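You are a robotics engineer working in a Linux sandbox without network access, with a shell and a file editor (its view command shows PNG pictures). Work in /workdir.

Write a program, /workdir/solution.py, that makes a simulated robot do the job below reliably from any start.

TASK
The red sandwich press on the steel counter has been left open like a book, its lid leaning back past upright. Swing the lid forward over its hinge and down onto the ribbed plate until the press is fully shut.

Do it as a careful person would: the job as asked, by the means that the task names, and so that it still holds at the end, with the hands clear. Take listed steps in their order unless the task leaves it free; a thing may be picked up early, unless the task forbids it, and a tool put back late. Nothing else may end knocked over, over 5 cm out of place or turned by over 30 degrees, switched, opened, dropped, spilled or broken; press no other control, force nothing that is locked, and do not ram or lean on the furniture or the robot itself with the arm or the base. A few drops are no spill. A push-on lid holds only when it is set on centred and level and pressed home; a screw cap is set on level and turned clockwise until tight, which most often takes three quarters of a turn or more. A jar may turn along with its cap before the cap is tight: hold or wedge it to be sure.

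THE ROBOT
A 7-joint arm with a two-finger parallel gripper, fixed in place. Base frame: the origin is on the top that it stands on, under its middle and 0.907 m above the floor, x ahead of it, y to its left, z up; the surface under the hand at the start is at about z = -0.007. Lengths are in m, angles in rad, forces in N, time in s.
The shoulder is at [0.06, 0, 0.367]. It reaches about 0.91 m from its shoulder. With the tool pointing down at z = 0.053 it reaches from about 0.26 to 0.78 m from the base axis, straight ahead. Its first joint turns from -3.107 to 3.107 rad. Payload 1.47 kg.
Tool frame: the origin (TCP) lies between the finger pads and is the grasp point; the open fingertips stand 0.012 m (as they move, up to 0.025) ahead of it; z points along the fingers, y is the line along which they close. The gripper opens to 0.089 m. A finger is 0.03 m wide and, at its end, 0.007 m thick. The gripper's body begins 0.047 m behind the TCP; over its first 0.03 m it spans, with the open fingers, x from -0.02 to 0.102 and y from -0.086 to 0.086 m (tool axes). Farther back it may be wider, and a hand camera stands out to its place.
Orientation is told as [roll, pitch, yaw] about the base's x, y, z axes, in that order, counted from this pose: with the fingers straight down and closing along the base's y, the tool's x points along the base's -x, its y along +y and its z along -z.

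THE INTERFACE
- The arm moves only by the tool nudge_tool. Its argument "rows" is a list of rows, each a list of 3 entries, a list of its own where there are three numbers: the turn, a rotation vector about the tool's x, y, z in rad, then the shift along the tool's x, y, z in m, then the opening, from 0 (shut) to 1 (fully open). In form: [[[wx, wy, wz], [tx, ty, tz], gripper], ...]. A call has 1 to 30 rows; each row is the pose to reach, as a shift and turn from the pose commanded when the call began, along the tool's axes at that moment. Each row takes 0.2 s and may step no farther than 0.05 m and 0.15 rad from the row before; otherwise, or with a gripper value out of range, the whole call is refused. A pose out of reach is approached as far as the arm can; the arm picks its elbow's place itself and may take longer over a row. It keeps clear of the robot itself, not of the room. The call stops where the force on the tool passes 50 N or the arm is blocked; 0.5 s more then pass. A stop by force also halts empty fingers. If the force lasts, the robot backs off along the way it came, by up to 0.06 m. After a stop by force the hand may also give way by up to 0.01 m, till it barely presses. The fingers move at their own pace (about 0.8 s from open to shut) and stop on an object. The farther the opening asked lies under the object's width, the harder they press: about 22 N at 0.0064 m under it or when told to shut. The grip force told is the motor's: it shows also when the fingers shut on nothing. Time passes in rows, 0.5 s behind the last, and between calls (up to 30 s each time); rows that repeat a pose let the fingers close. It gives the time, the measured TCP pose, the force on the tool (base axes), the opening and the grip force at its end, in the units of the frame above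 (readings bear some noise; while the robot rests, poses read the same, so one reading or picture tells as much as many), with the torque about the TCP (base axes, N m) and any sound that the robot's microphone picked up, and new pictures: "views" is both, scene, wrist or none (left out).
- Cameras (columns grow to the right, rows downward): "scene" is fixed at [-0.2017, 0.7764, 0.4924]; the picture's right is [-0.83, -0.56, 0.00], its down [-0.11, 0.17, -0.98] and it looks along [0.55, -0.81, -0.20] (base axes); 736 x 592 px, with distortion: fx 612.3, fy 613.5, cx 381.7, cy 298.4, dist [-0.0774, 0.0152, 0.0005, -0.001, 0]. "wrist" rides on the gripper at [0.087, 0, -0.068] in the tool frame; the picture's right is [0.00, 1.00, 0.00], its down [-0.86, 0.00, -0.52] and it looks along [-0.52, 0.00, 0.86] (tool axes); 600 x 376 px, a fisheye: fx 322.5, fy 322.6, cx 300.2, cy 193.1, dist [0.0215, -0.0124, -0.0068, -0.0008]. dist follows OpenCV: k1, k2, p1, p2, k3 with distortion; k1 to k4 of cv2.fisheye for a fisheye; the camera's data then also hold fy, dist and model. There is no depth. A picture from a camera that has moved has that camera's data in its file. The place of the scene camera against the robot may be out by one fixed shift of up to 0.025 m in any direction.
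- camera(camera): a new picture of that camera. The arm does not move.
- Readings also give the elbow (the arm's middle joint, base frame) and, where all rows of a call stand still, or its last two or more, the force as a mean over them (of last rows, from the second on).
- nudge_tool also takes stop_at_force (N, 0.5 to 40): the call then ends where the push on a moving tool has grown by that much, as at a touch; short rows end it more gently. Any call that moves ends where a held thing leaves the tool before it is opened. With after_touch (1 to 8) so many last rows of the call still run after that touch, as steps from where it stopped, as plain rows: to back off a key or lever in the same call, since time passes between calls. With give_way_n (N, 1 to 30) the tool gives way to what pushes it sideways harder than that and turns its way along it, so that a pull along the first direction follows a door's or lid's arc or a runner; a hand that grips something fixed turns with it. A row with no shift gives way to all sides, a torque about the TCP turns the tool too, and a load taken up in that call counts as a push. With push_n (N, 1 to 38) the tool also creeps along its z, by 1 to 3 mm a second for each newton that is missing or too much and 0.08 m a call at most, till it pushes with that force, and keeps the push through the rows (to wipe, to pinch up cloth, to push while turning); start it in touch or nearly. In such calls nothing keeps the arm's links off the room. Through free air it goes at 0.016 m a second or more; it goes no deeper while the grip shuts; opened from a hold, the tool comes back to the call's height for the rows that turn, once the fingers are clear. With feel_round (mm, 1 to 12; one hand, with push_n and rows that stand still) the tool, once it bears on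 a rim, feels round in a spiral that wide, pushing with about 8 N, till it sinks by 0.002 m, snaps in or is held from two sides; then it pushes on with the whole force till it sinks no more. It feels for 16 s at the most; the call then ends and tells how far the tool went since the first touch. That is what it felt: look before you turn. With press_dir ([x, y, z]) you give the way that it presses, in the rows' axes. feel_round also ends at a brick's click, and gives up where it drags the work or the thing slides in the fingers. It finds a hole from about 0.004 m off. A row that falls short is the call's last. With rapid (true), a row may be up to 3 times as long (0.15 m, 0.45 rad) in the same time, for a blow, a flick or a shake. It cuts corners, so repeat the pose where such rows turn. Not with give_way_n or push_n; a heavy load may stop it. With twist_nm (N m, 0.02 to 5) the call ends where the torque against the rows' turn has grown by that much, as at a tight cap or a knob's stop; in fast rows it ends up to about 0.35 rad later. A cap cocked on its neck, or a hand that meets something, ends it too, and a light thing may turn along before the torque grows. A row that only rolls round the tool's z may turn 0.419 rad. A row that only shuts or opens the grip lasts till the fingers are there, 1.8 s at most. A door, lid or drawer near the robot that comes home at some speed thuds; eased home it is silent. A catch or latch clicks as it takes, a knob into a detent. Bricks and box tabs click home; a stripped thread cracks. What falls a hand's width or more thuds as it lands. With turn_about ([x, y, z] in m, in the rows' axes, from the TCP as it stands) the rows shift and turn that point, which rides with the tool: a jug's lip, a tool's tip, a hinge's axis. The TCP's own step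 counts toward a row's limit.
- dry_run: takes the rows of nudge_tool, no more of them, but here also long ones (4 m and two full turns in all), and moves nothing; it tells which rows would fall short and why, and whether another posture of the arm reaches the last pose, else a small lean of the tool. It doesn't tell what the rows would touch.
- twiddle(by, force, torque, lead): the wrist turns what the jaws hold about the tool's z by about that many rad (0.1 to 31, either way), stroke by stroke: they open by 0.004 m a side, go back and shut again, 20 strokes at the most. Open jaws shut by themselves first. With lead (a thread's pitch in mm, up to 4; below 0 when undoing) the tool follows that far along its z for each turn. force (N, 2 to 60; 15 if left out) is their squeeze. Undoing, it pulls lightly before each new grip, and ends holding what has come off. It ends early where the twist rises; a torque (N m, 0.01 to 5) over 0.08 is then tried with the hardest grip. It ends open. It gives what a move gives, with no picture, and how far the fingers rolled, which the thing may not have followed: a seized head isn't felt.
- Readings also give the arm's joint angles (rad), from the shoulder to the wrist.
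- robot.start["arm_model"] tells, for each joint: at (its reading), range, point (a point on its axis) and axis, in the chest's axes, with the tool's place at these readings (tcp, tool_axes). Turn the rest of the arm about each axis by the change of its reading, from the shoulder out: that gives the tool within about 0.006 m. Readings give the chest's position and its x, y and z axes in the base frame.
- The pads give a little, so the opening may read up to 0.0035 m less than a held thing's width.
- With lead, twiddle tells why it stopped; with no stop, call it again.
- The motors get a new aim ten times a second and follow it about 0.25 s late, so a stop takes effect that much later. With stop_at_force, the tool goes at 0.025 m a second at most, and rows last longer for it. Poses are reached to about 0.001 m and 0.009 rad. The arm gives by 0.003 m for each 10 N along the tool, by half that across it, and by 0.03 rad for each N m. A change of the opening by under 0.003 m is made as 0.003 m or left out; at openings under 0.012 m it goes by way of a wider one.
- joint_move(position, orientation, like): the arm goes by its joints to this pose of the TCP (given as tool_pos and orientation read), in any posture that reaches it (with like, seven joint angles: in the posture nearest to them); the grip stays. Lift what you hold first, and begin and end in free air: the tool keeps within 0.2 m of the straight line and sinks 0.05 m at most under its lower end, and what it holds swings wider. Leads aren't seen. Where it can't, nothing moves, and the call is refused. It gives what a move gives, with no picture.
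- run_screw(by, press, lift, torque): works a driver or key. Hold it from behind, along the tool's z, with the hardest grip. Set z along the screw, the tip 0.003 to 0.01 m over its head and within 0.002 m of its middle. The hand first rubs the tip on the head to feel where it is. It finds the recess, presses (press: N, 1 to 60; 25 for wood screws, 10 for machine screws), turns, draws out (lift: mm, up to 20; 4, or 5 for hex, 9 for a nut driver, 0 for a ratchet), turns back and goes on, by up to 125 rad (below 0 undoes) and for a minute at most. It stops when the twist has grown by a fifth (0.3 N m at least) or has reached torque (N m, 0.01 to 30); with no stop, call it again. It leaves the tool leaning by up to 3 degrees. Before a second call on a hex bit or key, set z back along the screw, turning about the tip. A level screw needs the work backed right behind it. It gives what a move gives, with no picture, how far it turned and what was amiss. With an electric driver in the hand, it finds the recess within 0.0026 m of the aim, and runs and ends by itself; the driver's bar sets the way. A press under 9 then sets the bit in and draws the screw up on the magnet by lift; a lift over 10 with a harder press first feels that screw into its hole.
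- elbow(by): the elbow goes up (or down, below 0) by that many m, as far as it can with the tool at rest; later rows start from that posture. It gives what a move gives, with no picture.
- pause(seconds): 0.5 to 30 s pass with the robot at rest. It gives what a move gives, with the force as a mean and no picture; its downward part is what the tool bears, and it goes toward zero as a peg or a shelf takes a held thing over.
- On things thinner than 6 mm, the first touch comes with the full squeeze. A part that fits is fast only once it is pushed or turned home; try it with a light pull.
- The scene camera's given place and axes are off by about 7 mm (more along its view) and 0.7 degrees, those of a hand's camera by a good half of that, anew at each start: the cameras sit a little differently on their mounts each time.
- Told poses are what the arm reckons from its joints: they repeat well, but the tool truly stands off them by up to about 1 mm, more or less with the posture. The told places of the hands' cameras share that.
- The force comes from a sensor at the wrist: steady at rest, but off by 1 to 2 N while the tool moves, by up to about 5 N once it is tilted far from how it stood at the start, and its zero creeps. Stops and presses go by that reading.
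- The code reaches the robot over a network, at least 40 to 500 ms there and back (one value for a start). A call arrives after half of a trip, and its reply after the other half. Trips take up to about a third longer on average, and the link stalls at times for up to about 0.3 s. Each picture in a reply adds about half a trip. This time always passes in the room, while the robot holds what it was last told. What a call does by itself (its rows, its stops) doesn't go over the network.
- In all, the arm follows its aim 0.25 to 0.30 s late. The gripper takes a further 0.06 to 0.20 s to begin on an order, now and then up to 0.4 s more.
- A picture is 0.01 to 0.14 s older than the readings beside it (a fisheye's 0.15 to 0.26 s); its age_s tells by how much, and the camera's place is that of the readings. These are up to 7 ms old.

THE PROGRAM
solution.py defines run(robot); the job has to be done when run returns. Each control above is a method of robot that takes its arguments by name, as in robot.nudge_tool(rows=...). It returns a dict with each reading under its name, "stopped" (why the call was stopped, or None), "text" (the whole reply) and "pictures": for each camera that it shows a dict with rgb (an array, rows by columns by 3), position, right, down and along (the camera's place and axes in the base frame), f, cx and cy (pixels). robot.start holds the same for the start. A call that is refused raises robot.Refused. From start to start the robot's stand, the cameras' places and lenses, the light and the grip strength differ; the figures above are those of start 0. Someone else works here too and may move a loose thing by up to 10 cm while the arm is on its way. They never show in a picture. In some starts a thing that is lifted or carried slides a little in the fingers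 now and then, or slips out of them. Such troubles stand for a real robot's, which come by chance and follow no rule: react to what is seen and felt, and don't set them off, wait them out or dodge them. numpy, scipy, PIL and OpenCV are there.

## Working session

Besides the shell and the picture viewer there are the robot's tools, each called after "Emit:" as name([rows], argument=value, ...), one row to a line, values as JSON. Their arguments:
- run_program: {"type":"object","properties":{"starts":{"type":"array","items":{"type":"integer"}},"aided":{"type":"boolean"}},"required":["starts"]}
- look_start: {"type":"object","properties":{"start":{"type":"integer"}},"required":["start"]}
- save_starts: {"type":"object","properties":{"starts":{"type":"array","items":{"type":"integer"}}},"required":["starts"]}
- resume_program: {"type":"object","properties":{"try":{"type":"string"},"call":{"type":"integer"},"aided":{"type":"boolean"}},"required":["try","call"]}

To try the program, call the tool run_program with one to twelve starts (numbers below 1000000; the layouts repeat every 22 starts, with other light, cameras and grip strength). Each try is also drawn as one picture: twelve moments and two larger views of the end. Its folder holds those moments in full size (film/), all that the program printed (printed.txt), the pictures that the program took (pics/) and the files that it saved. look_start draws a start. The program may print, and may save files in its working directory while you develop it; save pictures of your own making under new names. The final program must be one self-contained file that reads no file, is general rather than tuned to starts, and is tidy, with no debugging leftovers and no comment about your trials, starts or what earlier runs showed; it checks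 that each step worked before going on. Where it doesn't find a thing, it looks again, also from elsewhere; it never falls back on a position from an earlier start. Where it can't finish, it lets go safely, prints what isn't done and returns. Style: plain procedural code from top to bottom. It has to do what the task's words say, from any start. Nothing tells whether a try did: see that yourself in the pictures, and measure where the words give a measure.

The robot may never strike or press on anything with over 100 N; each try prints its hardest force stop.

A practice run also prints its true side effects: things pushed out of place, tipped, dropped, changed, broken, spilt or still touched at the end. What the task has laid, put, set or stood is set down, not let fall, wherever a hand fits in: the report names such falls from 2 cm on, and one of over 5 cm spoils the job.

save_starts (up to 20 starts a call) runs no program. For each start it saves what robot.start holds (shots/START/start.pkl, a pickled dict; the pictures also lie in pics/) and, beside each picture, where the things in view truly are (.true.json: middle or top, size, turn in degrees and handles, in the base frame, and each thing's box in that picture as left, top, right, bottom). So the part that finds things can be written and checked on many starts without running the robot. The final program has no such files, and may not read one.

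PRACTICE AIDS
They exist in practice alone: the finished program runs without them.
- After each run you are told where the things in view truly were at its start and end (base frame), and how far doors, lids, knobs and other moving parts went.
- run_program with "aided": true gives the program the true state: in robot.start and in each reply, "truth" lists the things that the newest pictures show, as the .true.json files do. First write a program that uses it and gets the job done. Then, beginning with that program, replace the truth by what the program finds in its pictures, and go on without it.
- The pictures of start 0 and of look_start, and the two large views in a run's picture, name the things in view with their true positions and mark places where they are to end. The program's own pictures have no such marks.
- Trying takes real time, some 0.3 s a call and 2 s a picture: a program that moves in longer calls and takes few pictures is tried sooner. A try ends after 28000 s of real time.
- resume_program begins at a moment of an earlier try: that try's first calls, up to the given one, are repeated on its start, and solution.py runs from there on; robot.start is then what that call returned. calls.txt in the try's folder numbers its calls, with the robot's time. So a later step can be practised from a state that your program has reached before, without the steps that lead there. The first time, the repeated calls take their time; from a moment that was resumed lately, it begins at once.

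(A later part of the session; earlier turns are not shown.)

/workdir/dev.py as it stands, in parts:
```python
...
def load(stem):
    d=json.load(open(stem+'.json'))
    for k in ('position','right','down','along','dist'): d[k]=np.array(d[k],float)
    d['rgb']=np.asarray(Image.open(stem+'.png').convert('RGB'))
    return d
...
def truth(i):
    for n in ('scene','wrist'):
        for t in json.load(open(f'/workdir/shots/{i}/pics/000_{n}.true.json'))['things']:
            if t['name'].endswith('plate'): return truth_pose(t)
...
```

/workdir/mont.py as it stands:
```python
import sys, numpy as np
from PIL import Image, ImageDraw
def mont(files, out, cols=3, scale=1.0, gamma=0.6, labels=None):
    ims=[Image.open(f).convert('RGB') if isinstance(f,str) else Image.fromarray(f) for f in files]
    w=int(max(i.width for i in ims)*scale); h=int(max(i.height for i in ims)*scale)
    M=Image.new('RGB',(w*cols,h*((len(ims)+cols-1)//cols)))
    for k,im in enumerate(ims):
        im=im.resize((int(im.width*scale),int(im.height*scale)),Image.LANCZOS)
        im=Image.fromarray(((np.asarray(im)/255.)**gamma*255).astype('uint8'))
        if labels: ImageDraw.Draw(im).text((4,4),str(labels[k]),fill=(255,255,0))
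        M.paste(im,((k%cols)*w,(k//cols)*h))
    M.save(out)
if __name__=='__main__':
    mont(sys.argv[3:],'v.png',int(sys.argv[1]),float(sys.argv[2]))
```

```bash
cd /workdir; ls runs; cat runs/*_start0/printed.txt | cut -c1-300; for d in runs/*; do echo $d; grep -h "radial" $d/printed.txt | awk '{printf "(%s %s %s) ",$2,$4,$6}' | cut -c1-200; echo; grep -i -h "sound\|heard" $d/printed.txt | cut -c1-100; done
```

```text
002_start2
003_start0
003_start1
003_start11
003_start12
003_start13
003_start14
003_start16
003_start18
003_start19
003_start3
003_start7
003_start9
[{'name': 'sandwich press plate', 'centre': [0.504, 0.084, 0.199], 'handles': [[0.519, 0.07, 0.359]], 'moves': 'turns', 'axis': [0.68, 0.74, 0.0], 'pivot': [0.471, 0.115, 0.065], 'now': 100.0, 'shut_open': [0.0, 100.0]}]
view time: 2.2 | tool_pos: [0.3721, 0.1107, 0.4846] | orientation: [0.0, -0.002, 0.827] | wrist_force: [0.1, 0.0, 0.1] | moment: [0.0, 0.01, 0.0] | gripper_width: 0.0888 | grasp_force: 0.0 | joint angles: [1.81, -0.958, -0.773, 1.977, -0.644, 1.883, -2.897]  None []
view time: 5.9 | tool_pos: [0.3534, 0.2236, 0.5048] | orientation: [-0.007, -0.002, -0.742] | wrist_force: [0.1, -0.2, -0.2] | moment: [0.02, 0.02, 0.0] | gripper_width: 0.0888 | grasp_force: 0.0 | joint angles: [1.555, -0.452, -0.654, 1.85, -0.271, 1.662, -1.473]  None []
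view time: 9.5 | tool_pos: [0.4473, 0.1915, 0.4859] | orientation: [-0.005, 0.003, -2.319] | wrist_force: [0.1, 0.0, 0.1] | moment: [0.0, 0.02, 0.01] | gripper_width: 0.0888 | grasp_force: 0.0 | joint angles: [1.222, -0.185, -0.677, 1.735, -0.11, 1.55, -0.267]  None []
pre time: 11.3 | tool_pos: [0.5097, 0.0788, 0.4279] | orientation: [0.176, 0.0, -2.311] | wrist_force: [-0.8, 0.1, -0.2] | moment: [-0.02, -0.11, 0.01] | gripper_width: 0.0708 | grasp_force: 0.0 | joint angles: [1.148, -0.241, -0.803, 1.946, -0.344, 1.297, -0.394]  None []
grip time: 17.0 | tool_pos: [0.5129, 0.0762, 0.3634] | orientation: [0.181, 0.004, -2.312] | wrist_force: [0.9, -0.5, 3.5] | mean force: [0.46, -0.63, 1.88] | moment: [0.07, 0.03, 0.08] | gripper_width: 0.0216 | grasp_force: 21.9 | joint angles: [1.119, -0.204, -0.826, 2.108, -0.342, 1.1, -0.387]  N
swing 17 time: 18.7 | tool_pos: [0.4532, 0.1308, 0.3664] | orientation: [0.293, 0.0, -2.313] | wrist_force: [-1.3, -0.7, 5.3] | moment: [-0.22, -0.36, 0.07] | gripper_width: 0.0216 | grasp_force: 21.7 | joint angles: [1.147, -0.367, -0.607, 2.258, -0.536, 1.162, -0.056]  None []
   radial 5.3 tang(open+) -0.1 axial -1.4 r 0.3023 a -0.0004
swing 32 time: 20.4 | tool_pos: [0.3961, 0.1826, 0.3489] | orientation: [0.4, 0.0, -2.311] | wrist_force: [-3.3, 0.8, 3.4] | moment: [-0.21, -0.47, 0.05] | gripper_width: 0.0216 | grasp_force: 21.9 | joint angles: [1.173, -0.389, -0.407, 2.368, -0.599, 1.189, 0.208]  None []
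   radial 4.2 tang(open+) -1.7 axial -1.6 r 0.3013 a -0.0009
swing 47 time: 22.2 | tool_pos: [0.3449, 0.2299, 0.3118] | orientation: [0.503, -0.005, -2.316] | wrist_force: [-3.9, 1.8, -0.3] | moment: [-0.12, -0.53, 0.12] | gripper_width: 0.0216 | grasp_force: 21.6 | joint angles: [1.227, -0.3, -0.248, 2.428, -0.618, 1.182, 0.459]  None []
   radial 2.1 tang(open+) -3.5 axial -1.3 r 0.3000 a -0.0007
swing 62 time: 23.9 | tool_pos: [0.3022, 0.2687, 0.2599] | orientation: [0.609, -0.002, -2.312] | wrist_force: [-5.3, -1.8, -3.3] | moment: [-0.35, -0.55, 0.26] | gripper_width: 0.0216 | grasp_force: 21.7 | joint angles: [1.285, -0.124, -0.122, 2.433, -0.649, 1.15, 0.705]  None []
   radial -0.1 tang(open+) -4.3 axial -4.9 r 0.3002 a -0.0010
swing 77 time: 25.6 | tool_pos: [0.2703, 0.2979, 0.195] | orientation: [0.715, -0.005, -2.314] | wrist_force: [-7.0, -5.6, -4.7] | moment: [-0.32, -0.61, 0.32] | gripper_width: 0.0216 | grasp_force: 22.1 | joint angles: [1.339, 0.133, -0.038, 2.372, -0.695, 1.127, 0.935]  None []
   radial -0.8 tang(open+) -4.8 axial -8.9 r 0.3011 a -0.0011
swing 92 time: 27.4 | tool_pos: [0.2519, 0.3154, 0.1208] | orientation: [0.817, -0.004, -2.316] | wrist_force: [-6.9, -5.3, -5.1] | moment: [-0.5, -0.49, 0.37] | gripper_width: 0.0216 | grasp_force: 22.2 | joint angles: [1.454, 0.424, -0.073, 2.262, -0.733, 1.094, 1.115]  None []
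   radial 0.5 tang(open+) -5.3 axial -8.6 r 0.3021 a -0.0007
time: 32.0
tool_pos: [0.2486, 0.3189, 0.079]
orientation: [0.815, -0.004, -2.314]
wrist_force: [-5.8, -5.2, 1.7]
moment: [-0.47, -0.43, 0.35]
gripper_width: 0.0216
grasp_force: 21.5
joint angles: [1.452, 0.546, -0.07, 2.224, -0.757, 1.028, 1.178]
elbow: [0.087, 0.1949, 0.5901]
joints allow a turn about the tool's z of: [2.094, -4.363]
chest position: [0.0001, 0.0001, 0.3671]
chest axes: [[1.0, 0.0, 0.0], [0.0, 1.0, 0.0], [0.0, 0.0, 1.0]]
stopped in row 19: the force on the tool changed by as much as was asked; the commanded pose now lies on the row's line, as far along as the tool got
open time: 34.5 | tool_pos: [0.2485, 0.3189, 0.0789] | orientation: [0.815, -0.003, -2.312] | wrist_force: [-4.4, -0.3, -1.4] | mean force: [-4.46, -1.03, -0.99] | moment: [-0.08, -0.54, 0.34] | gripper_width: 0.0439 | grasp_force: 0.1 | joint angles: [1.452, 0.548, -0.07, 2.224, -0.757, 1.028, 1.17
back time: 38.1 | tool_pos: [0.3728, 0.2556, 0.3946] | orientation: [-0.011, 0.017, -2.314] | wrist_force: [0.0, 0.0, -0.2] | moment: [0.0, 0.01, 0.01] | gripper_width: 0.0439 | grasp_force: 0.0 | joint angles: [1.175, -0.297, -0.436, 2.124, -0.117, 1.272, -0.038]  None []
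runs/002_start2
(0.2924083066416144 1.6652281365530792 -1.8532460233007597) (-1.2621628921724 1.1598433497527232 0.7843738574294566) (-0.5455144568581011 0.4006315923440826 2.380168946682489) (-1.4569690230058512 -0.

runs/003_start0
(5.3 -0.1 -1.4) (4.2 -1.7 -1.6) (2.1 -3.5 -1.3) (-0.1 -4.3 -4.9) (-0.8 -4.8 -8.9) (0.5 -5.3 -8.6) 

runs/003_start1
(3.5 2.7 0.6) (-2.1 2.0 6.6) (-2.7 1.6 6.6) (-4.2 0.1 2.2) (-4.0 -0.8 -5.4) (-5.2 -1.3 -6.1) 

runs/003_start11
(-0.0 -0.3 -0.1) (0.0 -0.1 -0.0) (-0.1 -0.1 0.2) (-0.0 0.1 0.1) (-0.2 -0.1 -0.1) (-0.0 -0.2 -0.1) 

runs/003_start12
(5.6 1.3 -1.8) (5.1 0.0 -6.0) (-0.8 -0.8 -4.1) (-2.5 -1.9 -6.2) (-2.8 -2.8 -5.5) (-1.6 -3.2 -5.5) 

runs/003_start13
(6.1 1.5 -2.7) (4.9 -0.2 -1.4) (1.4 -0.4 2.4) (-2.0 -1.7 2.7) (-3.9 -2.8 2.5) (-4.4 -3.7 -1.1) 

runs/003_start14
(2.8 1.9 1.6) (-0.5 0.5 9.5) (1.0 0.2 8.1) (-0.9 -0.5 3.1) (-0.4 -1.1 -4.6) (-2.3 -2.3 -5.9) 

runs/003_start16
(7.9 0.4 -4.6) (6.2 -0.1 -4.9) (3.0 -1.2 -4.3) (-1.5 -1.7 -2.8) (-1.3 -2.4 -4.2) (-0.4 -3.7 -6.2) 

runs/003_start18
(6.5 0.8 -2.8) (6.7 -0.8 -3.0) (2.0 -1.5 1.2) (-0.7 -2.7 4.3) (-1.4 -2.9 3.9) (-1.6 -3.7 -1.7) 

runs/003_start19
(3.2 1.2 -0.2) (2.2 -0.0 2.8) (-0.7 -1.0 7.6) (-0.5 -1.6 4.0) (-1.0 -2.6 1.6) (-1.8 -2.8 -6.2) 

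runs/003_start3
(0.4 -0.1 0.1) (0.6 0.1 -0.0) (0.5 0.1 -0.2) (0.4 0.1 0.0) (0.3 -0.0 -0.0) (0.3 0.3 -0.1) 

runs/003_start7
(0.3 0.2 -0.2) (0.2 0.2 0.0) (0.1 -0.0 -0.4) (0.3 0.4 -0.1) (0.1 -0.0 -0.2) (0.3 0.0 -0.2) 

runs/003_start9
(8.0 0.5 -3.4) (5.2 -0.5 -4.3) (2.5 -1.0 -5.6) (-1.5 -2.2 -4.0) (-2.9 -2.6 -5.9) (-1.8 -3.6 -6.6) 
```

```bash
cd /workdir && python3 -c "
import pickle
for i in range(20):
    d=pickle.load(open(f'shots/{i}/start.pkl','rb')); print(i,d['tool_pos'],d['joint angles'],d['elbow'])
"; head -4 runs/003_start3/printed.txt | cut -c1-300 | tail -3; cat runs/003_start3/calls.txt | cut -c1-250 | head -8; python3 mont.py 3 1 runs/003_start{0,9,13,14}/pics/00{1,2,3}_wrist.png
```

```text
0 [0.3735, 0.0956, 0.6197] [1.611, -0.529, -0.744, 1.442, -0.4, 2.068, -2.402] [0.0999, -0.1131, 0.6391]
1 [0.3834, 0.0787, 0.5741] [1.456, -0.597, -0.703, 1.655, -0.401, 1.934, -2.447] [0.0789, -0.1341, 0.632]
2 [0.2364, 0.3121, 0.6084] [0.913, -0.218, 0.112, 1.436, 0.024, 1.925, -2.11] [0.048, -0.006, 0.664]
3 [0.3205, 0.0058, 0.5673] [-1.386, -0.918, 0.552, 1.812, 0.506, 2.108, 2.393] [0.0492, 0.207, 0.5809]
4 [0.3995, 0.241, 0.6038] [0.52, -0.026, 0.094, 1.25, 0.003, 1.92, -2.525] [0.096, 0.026, 0.6611]
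5 [0.3039, 0.2469, 0.5809] [0.66, -0.309, 0.096, 1.609, 0.03, 1.841, -2.382] [0.0258, -0.02, 0.662]
6 [0.3893, 0.2504, 0.5617] [0.541, -0.119, 0.098, 1.489, 0.012, 1.772, -2.501] [0.0722, 0.0129, 0.6639]
7 [0.3837, -0.0783, 0.5815] [-0.77, -0.386, 0.361, 1.641, 0.14, 1.861, 2.749] [0.0261, 0.0579, 0.657]
8 [0.4291, 0.1736, 0.5684] [1.503, -0.222, -0.878, 1.471, -0.175, 1.81, -2.545] [0.098, -0.034, 0.6601]
9 [0.1983, 0.3624, 0.5467] [1.033, -0.229, 0.141, 1.642, 0.031, 1.726, -1.965] [0.0461, -0.01, 0.6639]
10 [0.2993, 0.1147, 0.6343] [1.154, -0.506, -0.368, 1.527, -0.202, 2.082, -2.414] [0.0369, -0.0982, 0.6469]
11 [0.3975, -0.1103, 0.5328] [-0.794, -0.38, 0.349, 1.794, 0.127, 1.705, 2.688] [0.029, 0.057, 0.6571]
12 [0.1639, 0.3423, 0.5455] [1.141, -0.328, 0.101, 1.737, 0.033, 1.731, -1.901] [0.037, -0.0389, 0.661]
13 [0.2337, 0.3819, 0.5462] [1.033, -0.122, 0.098, 1.538, 0.012, 1.724, -2.009] [0.0636, 0.0169, 0.6639]
14 [0.3624, 0.1104, 0.6199] [1.621, -0.531, -0.712, 1.459, -0.387, 2.066, -2.351] [0.1001, -0.112, 0.6399]
15 [0.2551, 0.2967, 0.6057] [0.822, -0.237, 0.127, 1.461, 0.031, 1.916, -2.185] [0.0432, -0.0089, 0.6641]
16 [0.1603, 0.3575, 0.5659] [1.171, -0.255, 0.098, 1.609, 0.026, 1.785, -1.871] [0.046, -0.02, 0.6642]
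17 [0.2361, 0.4334, 0.548] [0.979, 0.059, 0.218, 1.332, -0.012, 1.754, -1.946] [0.0889, 0.0631, 0.657]
18 [0.3009, 0.2501, 0.625] [0.648, -0.218, 0.12, 1.377, 0.028, 1.983, -2.365] [0.0462, -0.0021, 0.6639]
19 [0.1366, 0.4054, 0.5385] [1.258, -0.155, 0.108, 1.597, 0.017, 1.7, -1.773] [0.056, 0.008, 0.6649]
view time: 2.1 | tool_pos: [0.3802, 0.0768, 0.4828] | orientation: [0.0, -0.002, 0.726] | wrist_force: [0.1, 0.0, 0.2] | moment: [0.01, 0.01, 0.0] | gripper_width: 0.0888 | grasp_force: 0.2 | joint angles: [-1.227, -0.96, 0.77, 1.988, 0.644, 1.881, 1.922]  None []
view time: 5.8 | tool_pos: [0.3747, 0.1779, 0.5009] | orientation: [-0.002, -0.002, -0.693] | wrist_force: [0.1, -0.1, 0.2] | moment: [0.02, 0.01, -0.01] | gripper_width: 0.0888 | grasp_force: 0.1 | joint angles: [-1.932, -1.534, 0.412, 1.709, 1.18, 2.693, 3.061]  None []
view time: 7.1 | tool_pos: [0.3745, 0.1778, 0.5013] | orientation: [0.0, 0.002, -0.7] | wrist_force: [-0.1, 0.0, 0.4] | moment: [-0.01, -0.02, 0.0] | gripper_width: 0.0888 | grasp_force: 0.0 | joint angles: [-1.934, -1.531, 0.414, 1.709, 1.18, 2.695, 3.068]  None []
1 2.1 s nudge_tool
2 5.8 s nudge_tool
3 7.1 s nudge_tool
4 8.8 s nudge_tool
5 10.0 s nudge_tool
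6 12.4 s nudge_tool
7 13.6 s nudge_tool
8 14.7 s nudge_toolTraceback (most recent call last):
  File "/workdir/mont.py", line 14, in <module>
    mont(sys.argv[3:],'v.png',int(sys.argv[1]),float(sys.argv[2]))
    ~~~~^^^^^^^^^^^^^^^^^^^^^^^^^^^^^^^^^^^^^^^^^^^^^^^^^^^^^^^^^^
  File "/workdir/mont.py", line 4, in mont
    ims=[Image.open(f).convert('RGB') if isinstance(f,str) else Image.fromarray(f) for f in files]
         ~~~~~~~~~~^^^
    fp = builtins.open(filename, "rb")
FileNotFoundError: [Errno 2] No such file or directory: 'runs/003_start0/pics/003_wrist.png'
```

View /workdir/v.png

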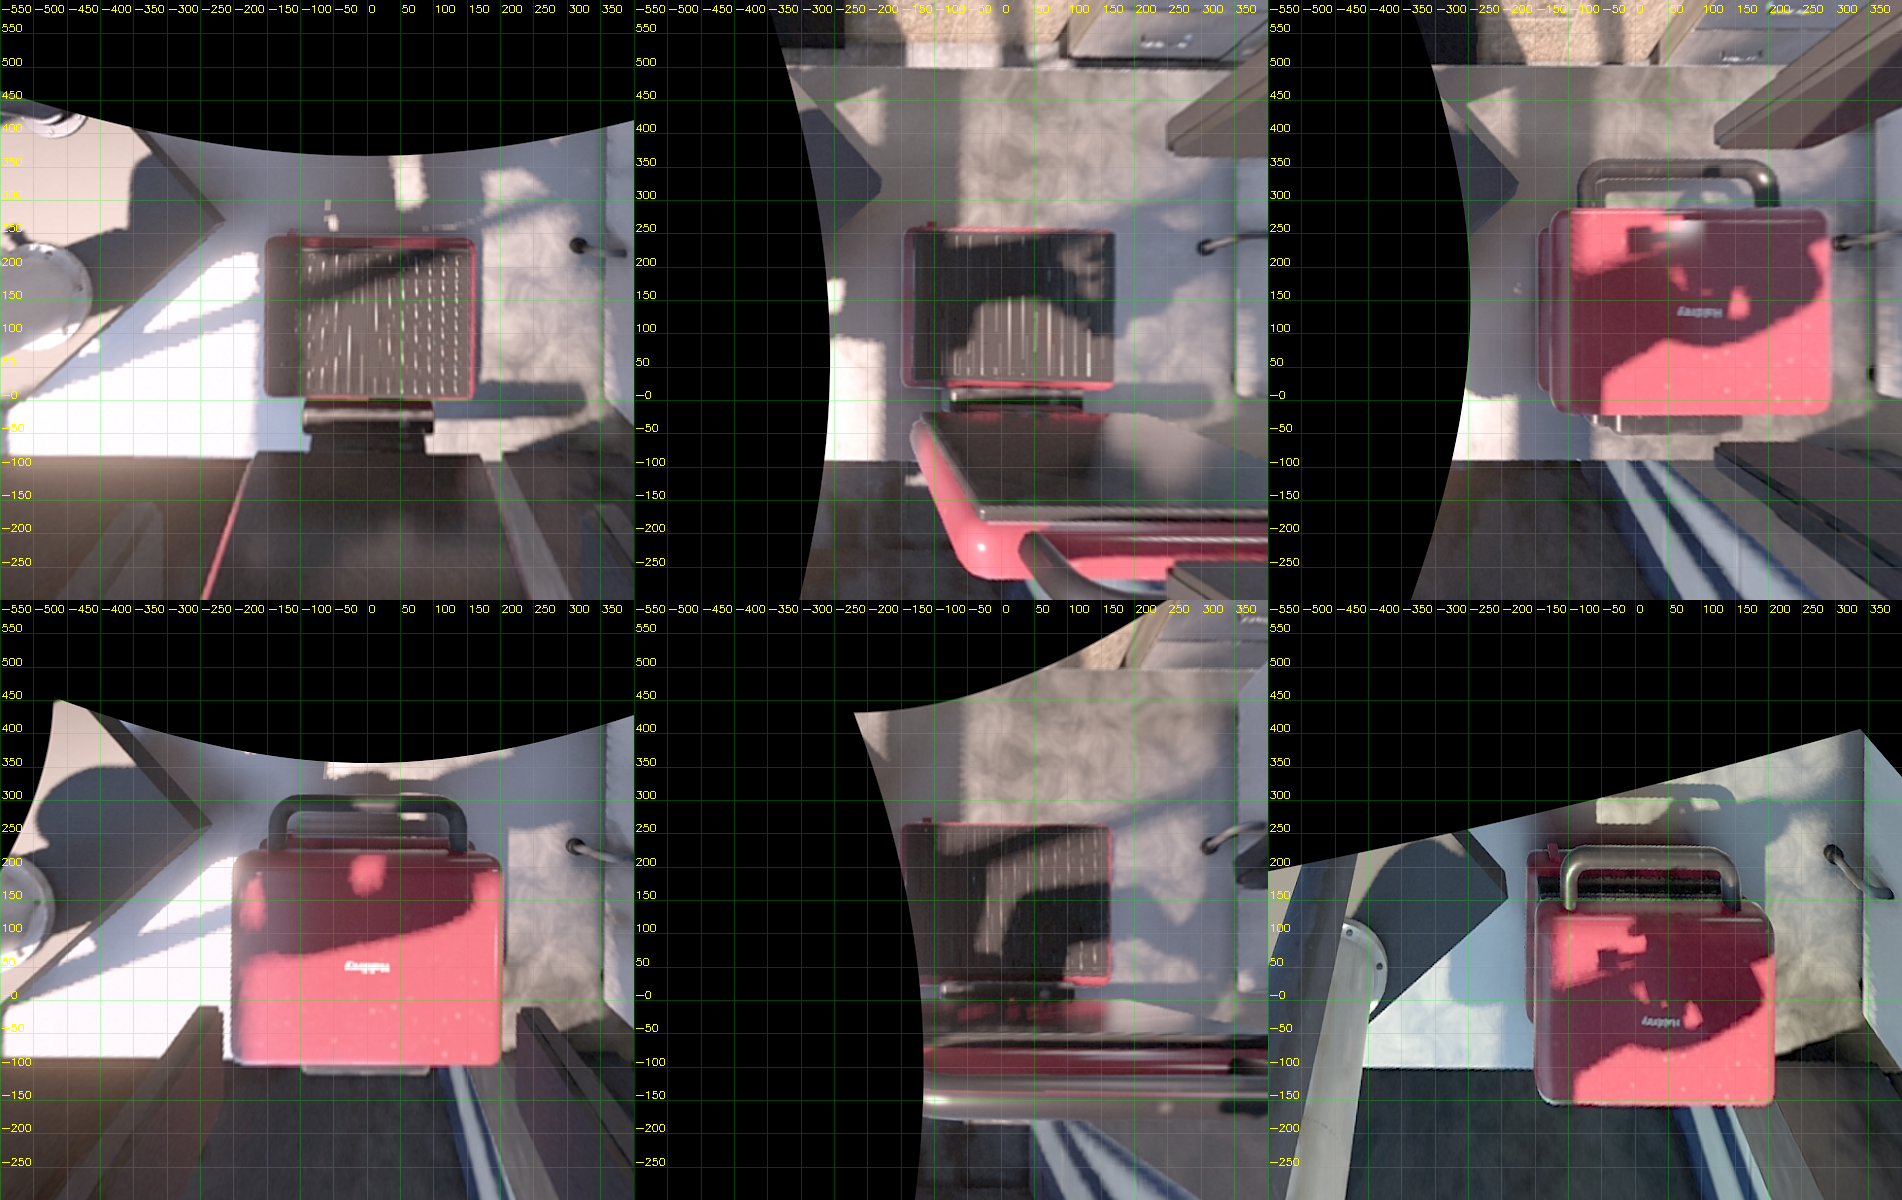

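```bash
cd /workdir && ls runs/003_start0/pics | tr '\n' ' '; python3 -c "
import glob; from mont import mont
fs=[]
for s in (0,9,13): fs+=sorted(glob.glob(f'runs/003_start{s}/pics/*_wrist.png'))[1:5]
mont(fs,'v.png',4,0.8)"
```

```text
000_scene.json 000_scene.png 000_wrist.json 000_wrist.png 001_wrist.json 001_wrist.png 002_wrist.json 002_wrist.png 004_wrist.json 004_wrist.png 005_wrist.json 005_wrist.png 021_scene.json 021_scene.png 021_wrist.json 021_wrist.png 
```

View /workdir/v.png

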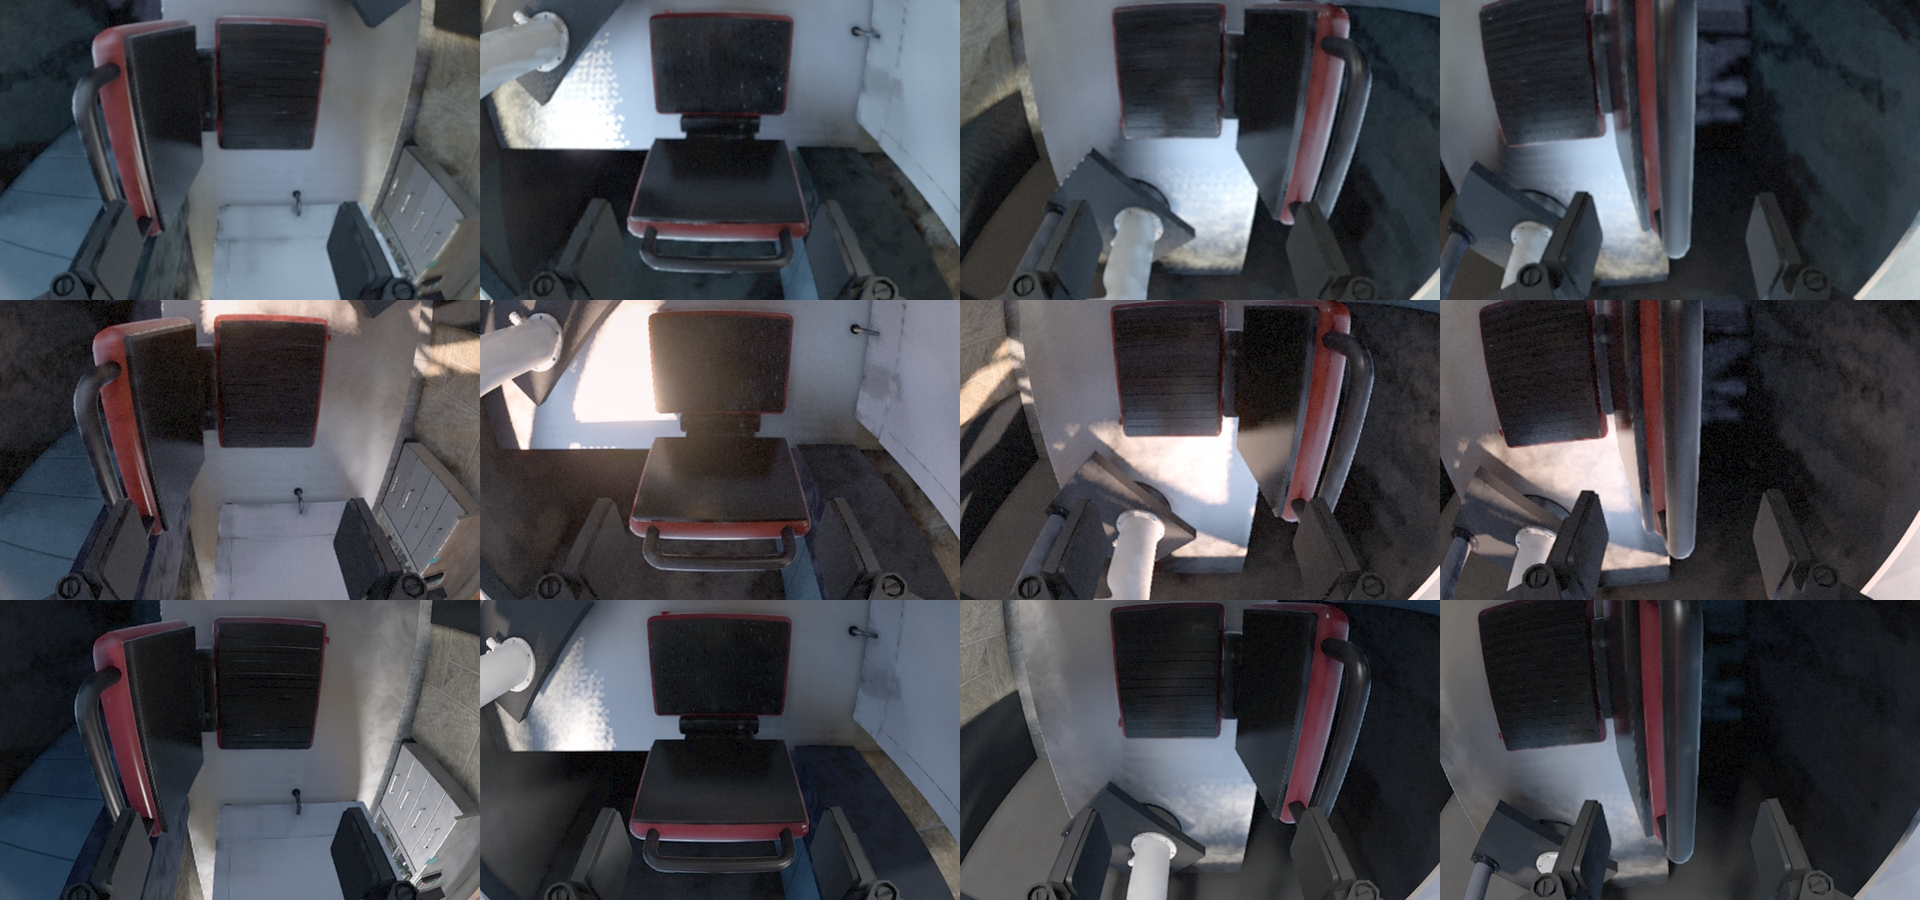

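```bash
cd /workdir && cat > vis.py <<'EOF'
import itertools
import cv2, numpy as np
from scipy.spatial.transform import Rotation
DIM=dict(w=0.143,f0=0.024,f1=0.243,b0=-0.064,b1=-0.022,rb=0.014,pw=0.135,p0=0.032,p1=0.235,pt=-0.008,l0=0.004,l1=0.046,rl=0.014,lp=-0.008,hw=0.098,lw=0.143,lf0=0.024,lf1=0.243,rp=0.003)
OCT=np.array([v for v in itertools.product(range(5),repeat=3) if sum(v)==4],float); OCT/=np.linalg.norm(OCT,axis=1)[:,None]
SG=np.array(list(itertools.product((-1,1),repeat=3)),float)
def box(lo,hi,r):
    lo,hi=np.array(lo),np.array(hi)
    return ((lo+hi)/2+SG[:,None]*((hi-lo)/2-r+r*OCT)).reshape(-1,3)
def parts(D):
    h=D['hw']; r=0.011
    return dict(base=box((-D['w'],D['f0'],D['b0']),(D['w'],D['f1'],D['b1']),D['rb']),
      grill=box((-D['pw'],D['p0'],D['b1']-.003),(D['pw'],D['p1'],D['pt']),D['rp']),
      plate=box((-D['pw'],D['p0'],D['lp']),(D['pw'],D['p1'],D['l0']+.003),D['rp']),
      lid=box((-D['lw'],D['lf0'],D['l0']),(D['lw'],D['lf1'],D['l1']),D['rl']),
      handle=[box((s*h-r,D['lf1']-r,0.014-r),(s*h+r,0.305,0.014+r),r) for s in (-1,1)]+[box((-h-.004,.301-r,.014-r),(h+.004,.301+r,.014+r),r)],D=D)
def redness(rgb):
    c=cv2.GaussianBlur(rgb.astype(np.float32),(0,0),0.7)
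    R,G,B=c[...,0],c[...,1],c[...,2]
    return np.clip((R-G)/(R+G+8),0,0.5)*2
FING=np.array([[40,376],[60,335],[90,322],[105,290],[135,243],[170,243],[185,295],[172,376]])
def prepare(pic):
    H,W=pic['rgb'].shape[:2]
    K=np.array([[pic['f'],0,pic['cx']],[0,pic['fy'],pic['cy']],[0,0,1]])
    ok=np.ones((H,W),np.uint8)
    if pic['model']=='fisheye':
        size=(640,440); N=np.array([[290,0,320],[0,290,220],[0,0,1.]])
        m=cv2.fisheye.initUndistortRectifyMap(K,np.array(pic['dist']),np.eye(3),N,size,cv2.CV_32FC1)
        cv2.fillPoly(ok,[FING,FING*[-1,1]+[595,0]],0)
    else:
        size=(W,H); N=K
        m=cv2.initUndistortRectifyMap(K,np.array(pic['dist']),np.eye(3),N,size,cv2.CV_32FC1)
    red=cv2.remap(redness(pic['rgb']),*m,cv2.INTER_LINEAR)
    ok=cv2.remap(ok,*m,cv2.INTER_NEAREST).astype(np.float32)
    A=np.array([pic['right'],pic['down'],pic['along']])
    return dict(red=red*ok,ok=ok,M=N@A,eye=np.array(pic['position']),rgb=cv2.remap(pic['rgb'],*m,cv2.INTER_LINEAR))
def axes(pose):
    c,s,C,S=np.cos(pose[3]),np.sin(pose[3]),np.cos(pose[4]),np.sin(pose[4])
    B=np.array([[c,-s,0],[s,c,0],[0,0,1]])
    return B,B@np.array([[1,0,0],[0,C,-S],[0,S,C]])
def render(v,pose,P,ss=3,black=0):
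    B,L=axes(pose); o=pose[:3]-v['eye']; e=-o@L
    lid=[(P['lid'],255),(P['plate'],black)]
    if e[2]>P['D']['l0']: lid.reverse()
    h=[(x,black) for x in P['handle']]
    lid=lid+h if e[1]>P['D']['lf1'] else h+lid
    H,W=v['red'].shape
    im=np.zeros((H*ss,W*ss),np.uint8)
    for R,ps in ((B,[(P['base'],255),(P['grill'],black)]),(L,lid)):
        for pts,val in ps:
            q=(pts@R.T+o)@v['M'].T
            uv=q[:,:2]/np.maximum(q[:,2:],0.02)
            cv2.fillConvexPoly(im,cv2.convexHull((((uv+.5)*ss-.5)*16).astype(np.int32)),val,cv2.LINE_8,4)
    return cv2.resize(im,(W,H),interpolation=cv2.INTER_AREA).astype(np.float32)/255*v['ok']
def band(im,s):
    if s>1: im=cv2.resize(im,None,fx=1/s,fy=1/s,interpolation=cv2.INTER_AREA)
    return cv2.GaussianBlur(im,(0,0),1.0)-cv2.blur(im,(13,13))
def overlay(v,pose,P):
    m=render(v,pose,P,black=100)
    im=cv2.resize(((v['rgb']/255.)**.5*255).astype('uint8'),None,fx=2,fy=2,interpolation=cv2.INTER_CUBIC)
    m=cv2.resize(m,None,fx=2,fy=2)
    for t,c in ((0.2,(255,255,0)),(0.65,(0,255,0))):
        ov=im.copy(); cv2.drawContours(ov,cv2.findContours((m>t).astype('uint8'),cv2.RETR_LIST,cv2.CHAIN_APPROX_NONE)[0],-1,c,1); im=cv2.addWeighted(im,.6,ov,.4,0)
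    return im
STEP=np.array([.001,.001,.001,.005,.004])
def refine(views,pose,P,scales=(4,2,1),free=range(5),its=6):
    pose=np.array(pose,float); free=list(free)
    for s in scales:
        T=[band(v['red'],s).ravel() for v in views]
        for it in range(its):
            Hs=0;g=0;sc=[]
            for v,t in zip(views,T):
                F=lambda p: band(render(v,p,P),s).ravel()
                m=F(pose); gain=max(m@t/(m@m+1e-9),.05)
                J=np.array([(F(pose+d)-F(pose-d))/2 for d in np.diag(STEP*s)[free]])*gain
                J-=np.outer(J@m,m)/(m@m+1e-9)
                Hs=Hs+J@J.T; g=g+J@(t-gain*m)
                n=np.abs(m)>1e-3
                sc.append(m@t/np.sqrt((m@m)*(t[n]@t[n])+1e-9))
            d=np.linalg.solve(Hs+1e-3*np.trace(Hs)*np.eye(len(free))/len(free)+1e-9*np.eye(len(free)),g)
            pose[free]+=np.clip(d,-4,4)*STEP[free]*s
            if np.abs(d).max()<.1: break
    return pose,sc
EOF
cat > t1.py <<'EOF'
from dev import *; from vis import *; from mont import mont
import time
P=parts(DIM)
names=['002_wrist','004_wrist','008_wrist','000_scene','028_wrist','029_wrist']
ims=[]
for n in names:
    v=prepare(load('runs/002_start2/pics/'+n)); p=truth(2)
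    if n>'02': p[4]=0
    ims.append(overlay(v,p,P)[:880,200:1100] if 'wrist' in n else overlay(v,p,P)[300:1180,200:1100])
mont(ims,'v.png',3,.72,1)
EOF
python3 t1.py
```

```text
(no output)
```

View /workdir/v.png

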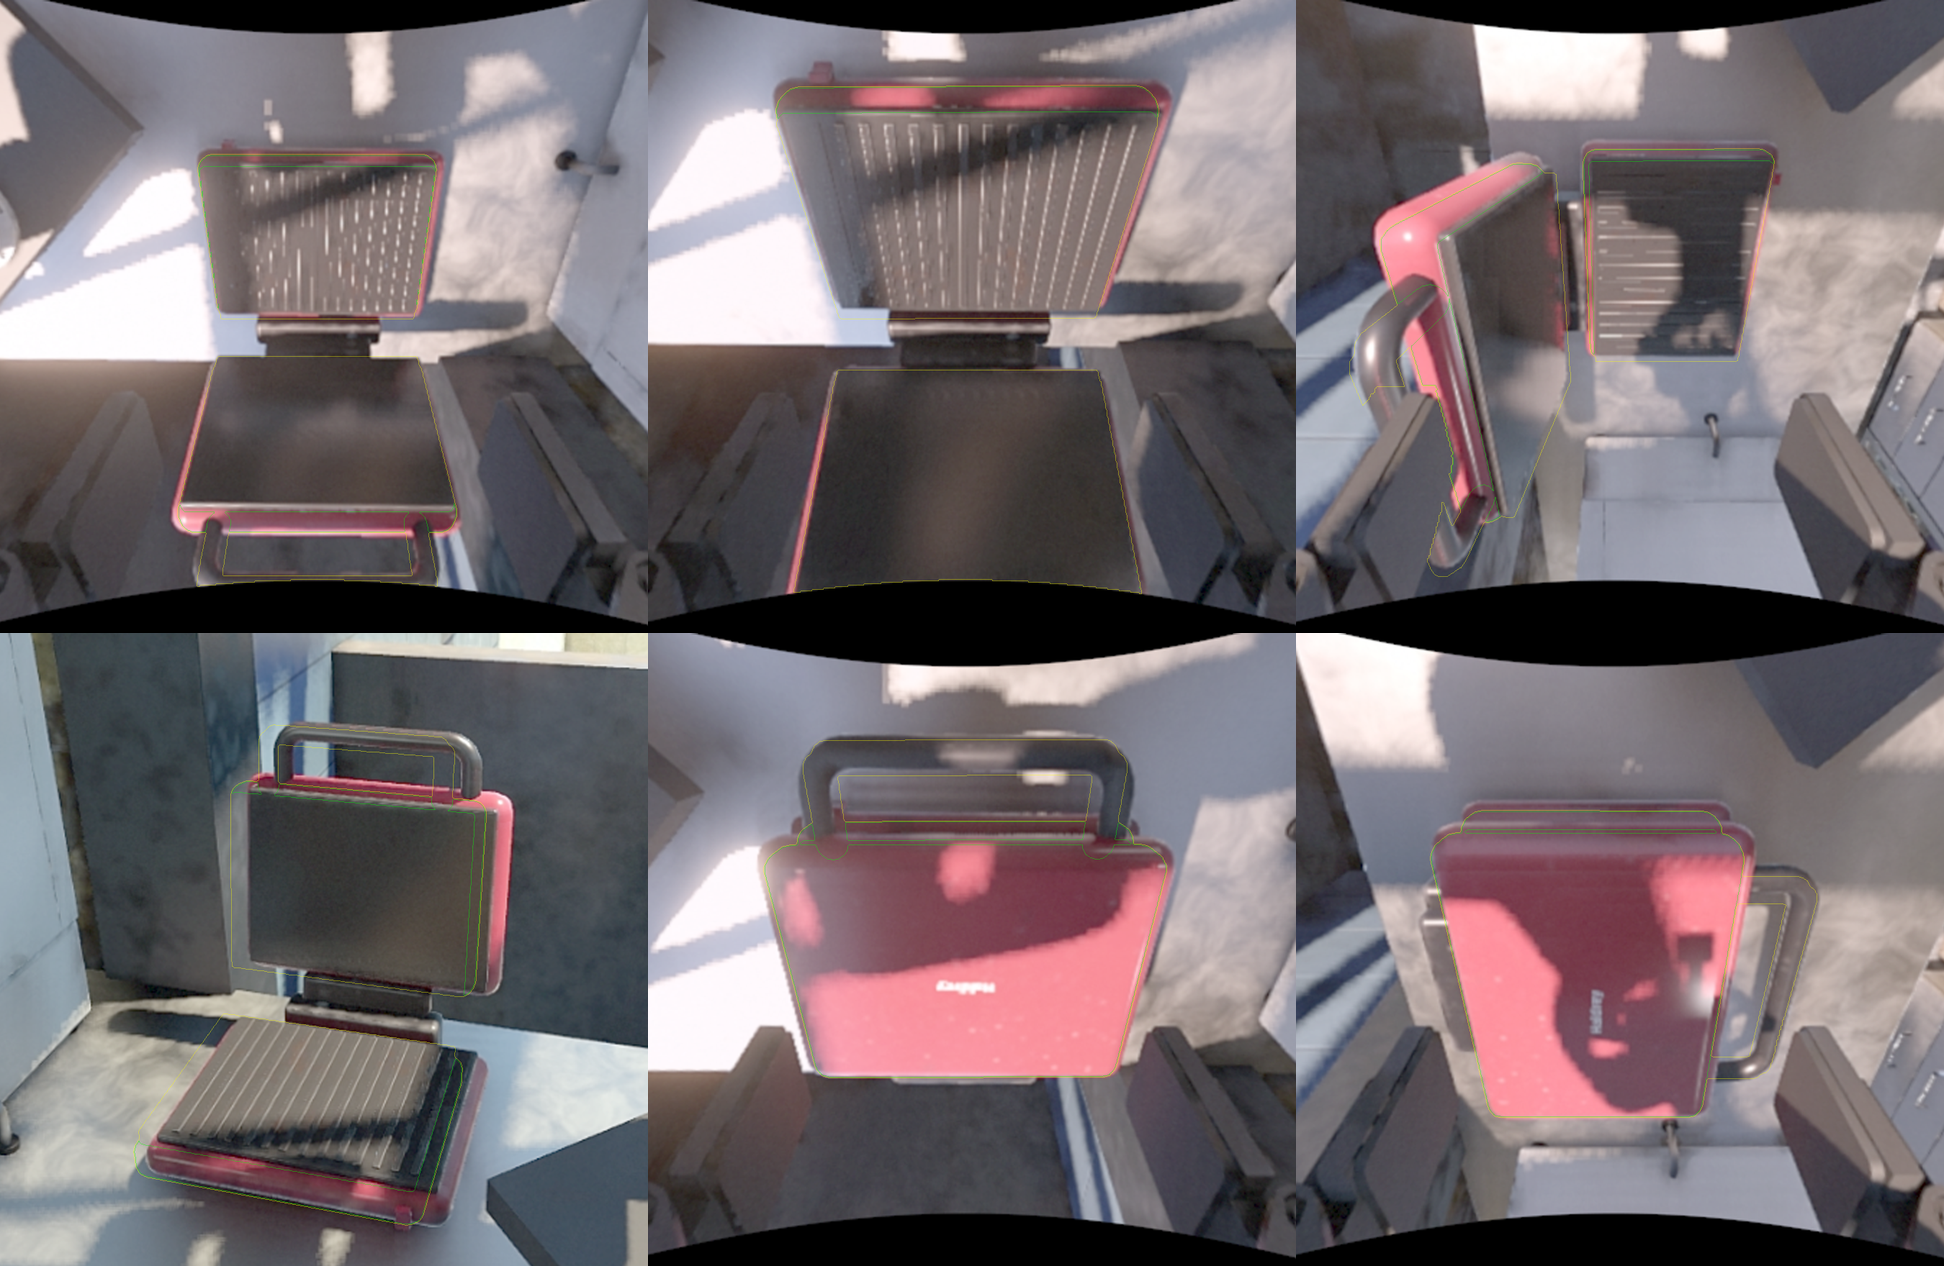

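```bash
cd /workdir && cat > t2.py <<'EOF'
from dev import *; from vis import *
import time
cv2.setNumThreads(1)
data=[]
for s in (0,1,9,12,13,14,16,18,19):
    fs=sorted(glob.glob(f'runs/003_start{s}/pics/*_wrist.png'))
    for k in (1,2,3,4,5):
        p=truth(s)
        if k==5: p[4]=0
        if k==5 and s%2: continue
        data.append((prepare(load(fs[k][:-4])),p,p.copy()))
    if s%2: data.append((prepare(load(f'runs/003_start{s}/pics/000_scene')),None,truth(s)))
for n in ['002_wrist','004_wrist','008_wrist','028_wrist','029_wrist']:
    p=truth(2)
    if n>'02': p[4]=0
    data.append((prepare(load('runs/002_start2/pics/'+n)),p,p.copy()))
keys=['w','f0','f1','b0','b1','rb','pw','p0','p1','pt','l0','l1','rl','hw']
def mk(D): 
    D=dict(D); D.update(lw=D['w'],lf0=D['f0'],lf1=D['f1']); return parts(D)
D=dict(DIM)
for v,t,p in data: p[:]=refine([v],p,mk(D),(8,4,2) if t is None else (2,),range(4),3)[0]
for it in range(5):
    P=mk(D); Pp=[mk({**D,k:D[k]+.001}) for k in keys]; Pm=[mk({**D,k:D[k]-.001}) for k in keys]
    n=len(keys); N=n+4*len(data); H=np.zeros((N,N)); g=np.zeros(N); sc=[]
    for i,(v,tr,p) in enumerate(data):
        F=lambda p,P: band(render(v,p,P),1).ravel()
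        t=band(v['red'],1).ravel(); m=F(p,P); gain=m@t/(m@m)
        J=np.array([(F(p,a)-F(p,b))/2 for a,b in zip(Pp,Pm)]+[(F(p+d,P)-F(p-d,P))/2 for d in np.diag(STEP)[:4]])*gain
        J-=np.outer(J@m,m)/(m@m)
        idx=list(range(n))+list(range(n+4*i,n+4*i+4))
        H[np.ix_(idx,idx)]+=J@J.T; g[idx]+=J@(t-gain*m)
        k=np.abs(m)>1e-3; sc.append(m@t/np.sqrt((m@m)*(t[k]@t[k])))
        if tr is not None:
            for j in range(4): H[idx[n+j],idx[n+j]]+=.3; g[idx[n+j]]+=.3*(tr[j]-p[j])/STEP[j]
    d=np.linalg.solve(H+np.diag([1.]*n+[.01]*(N-n)),g)
    for j,k in enumerate(keys): D[k]+=.001*d[j]
    for i,(v,tr,p) in enumerate(data): p[:4]+=d[n+4*i:n+4*i+4]*STEP[:4]
    print(np.mean(sc).round(3),{k:round(float(D[k]),4) for k in keys},flush=True)
EOF
time python3 t2.py
```

```text
0.623 {'w': 0.1452, 'f0': 0.0241, 'f1': 0.2454, 'b0': -0.06, 'b1': -0.0233, 'rb': 0.0137, 'pw': 0.1359, 'p0': 0.0334, 'p1': 0.2359, 'pt': -0.0123, 'l0': 0.0032, 'l1': 0.0458, 'rl': 0.0149, 'hw': 0.0989}
0.688 {'w': 0.1462, 'f0': 0.0243, 'f1': 0.2467, 'b0': -0.0576, 'b1': -0.023, 'rb': 0.013, 'pw': 0.1365, 'p0': 0.0338, 'p1': 0.2364, 'pt': -0.0162, 'l0': 0.003, 'l1': 0.0451, 'rl': 0.0153, 'hw': 0.0994}
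0.703 {'w': 0.1468, 'f0': 0.024, 'f1': 0.2474, 'b0': -0.0577, 'b1': -0.0239, 'rb': 0.0137, 'pw': 0.1367, 'p0': 0.0341, 'p1': 0.2366, 'pt': -0.0155, 'l0': 0.0029, 'l1': 0.0448, 'rl': 0.0157, 'hw': 0.0997}
0.713 {'w': 0.1472, 'f0': 0.0239, 'f1': 0.2479, 'b0': -0.0579, 'b1': -0.0244, 'rb': 0.0141, 'pw': 0.1369, 'p0': 0.0342, 'p1': 0.2366, 'pt': -0.0157, 'l0': 0.0028, 'l1': 0.0445, 'rl': 0.0159, 'hw': 0.1}
0.717 {'w': 0.1475, 'f0': 0.0239, 'f1': 0.2482, 'b0': -0.0581, 'b1': -0.0248, 'rb': 0.0143, 'pw': 0.1371, 'p0': 0.0342, 'p1': 0.2367, 'pt': -0.016, 'l0': 0.0027, 'l1': 0.0443, 'rl': 0.0161, 'hw': 0.1002}
real	0m26.489s
user	0m48.167s
sys	0m0.289s
```

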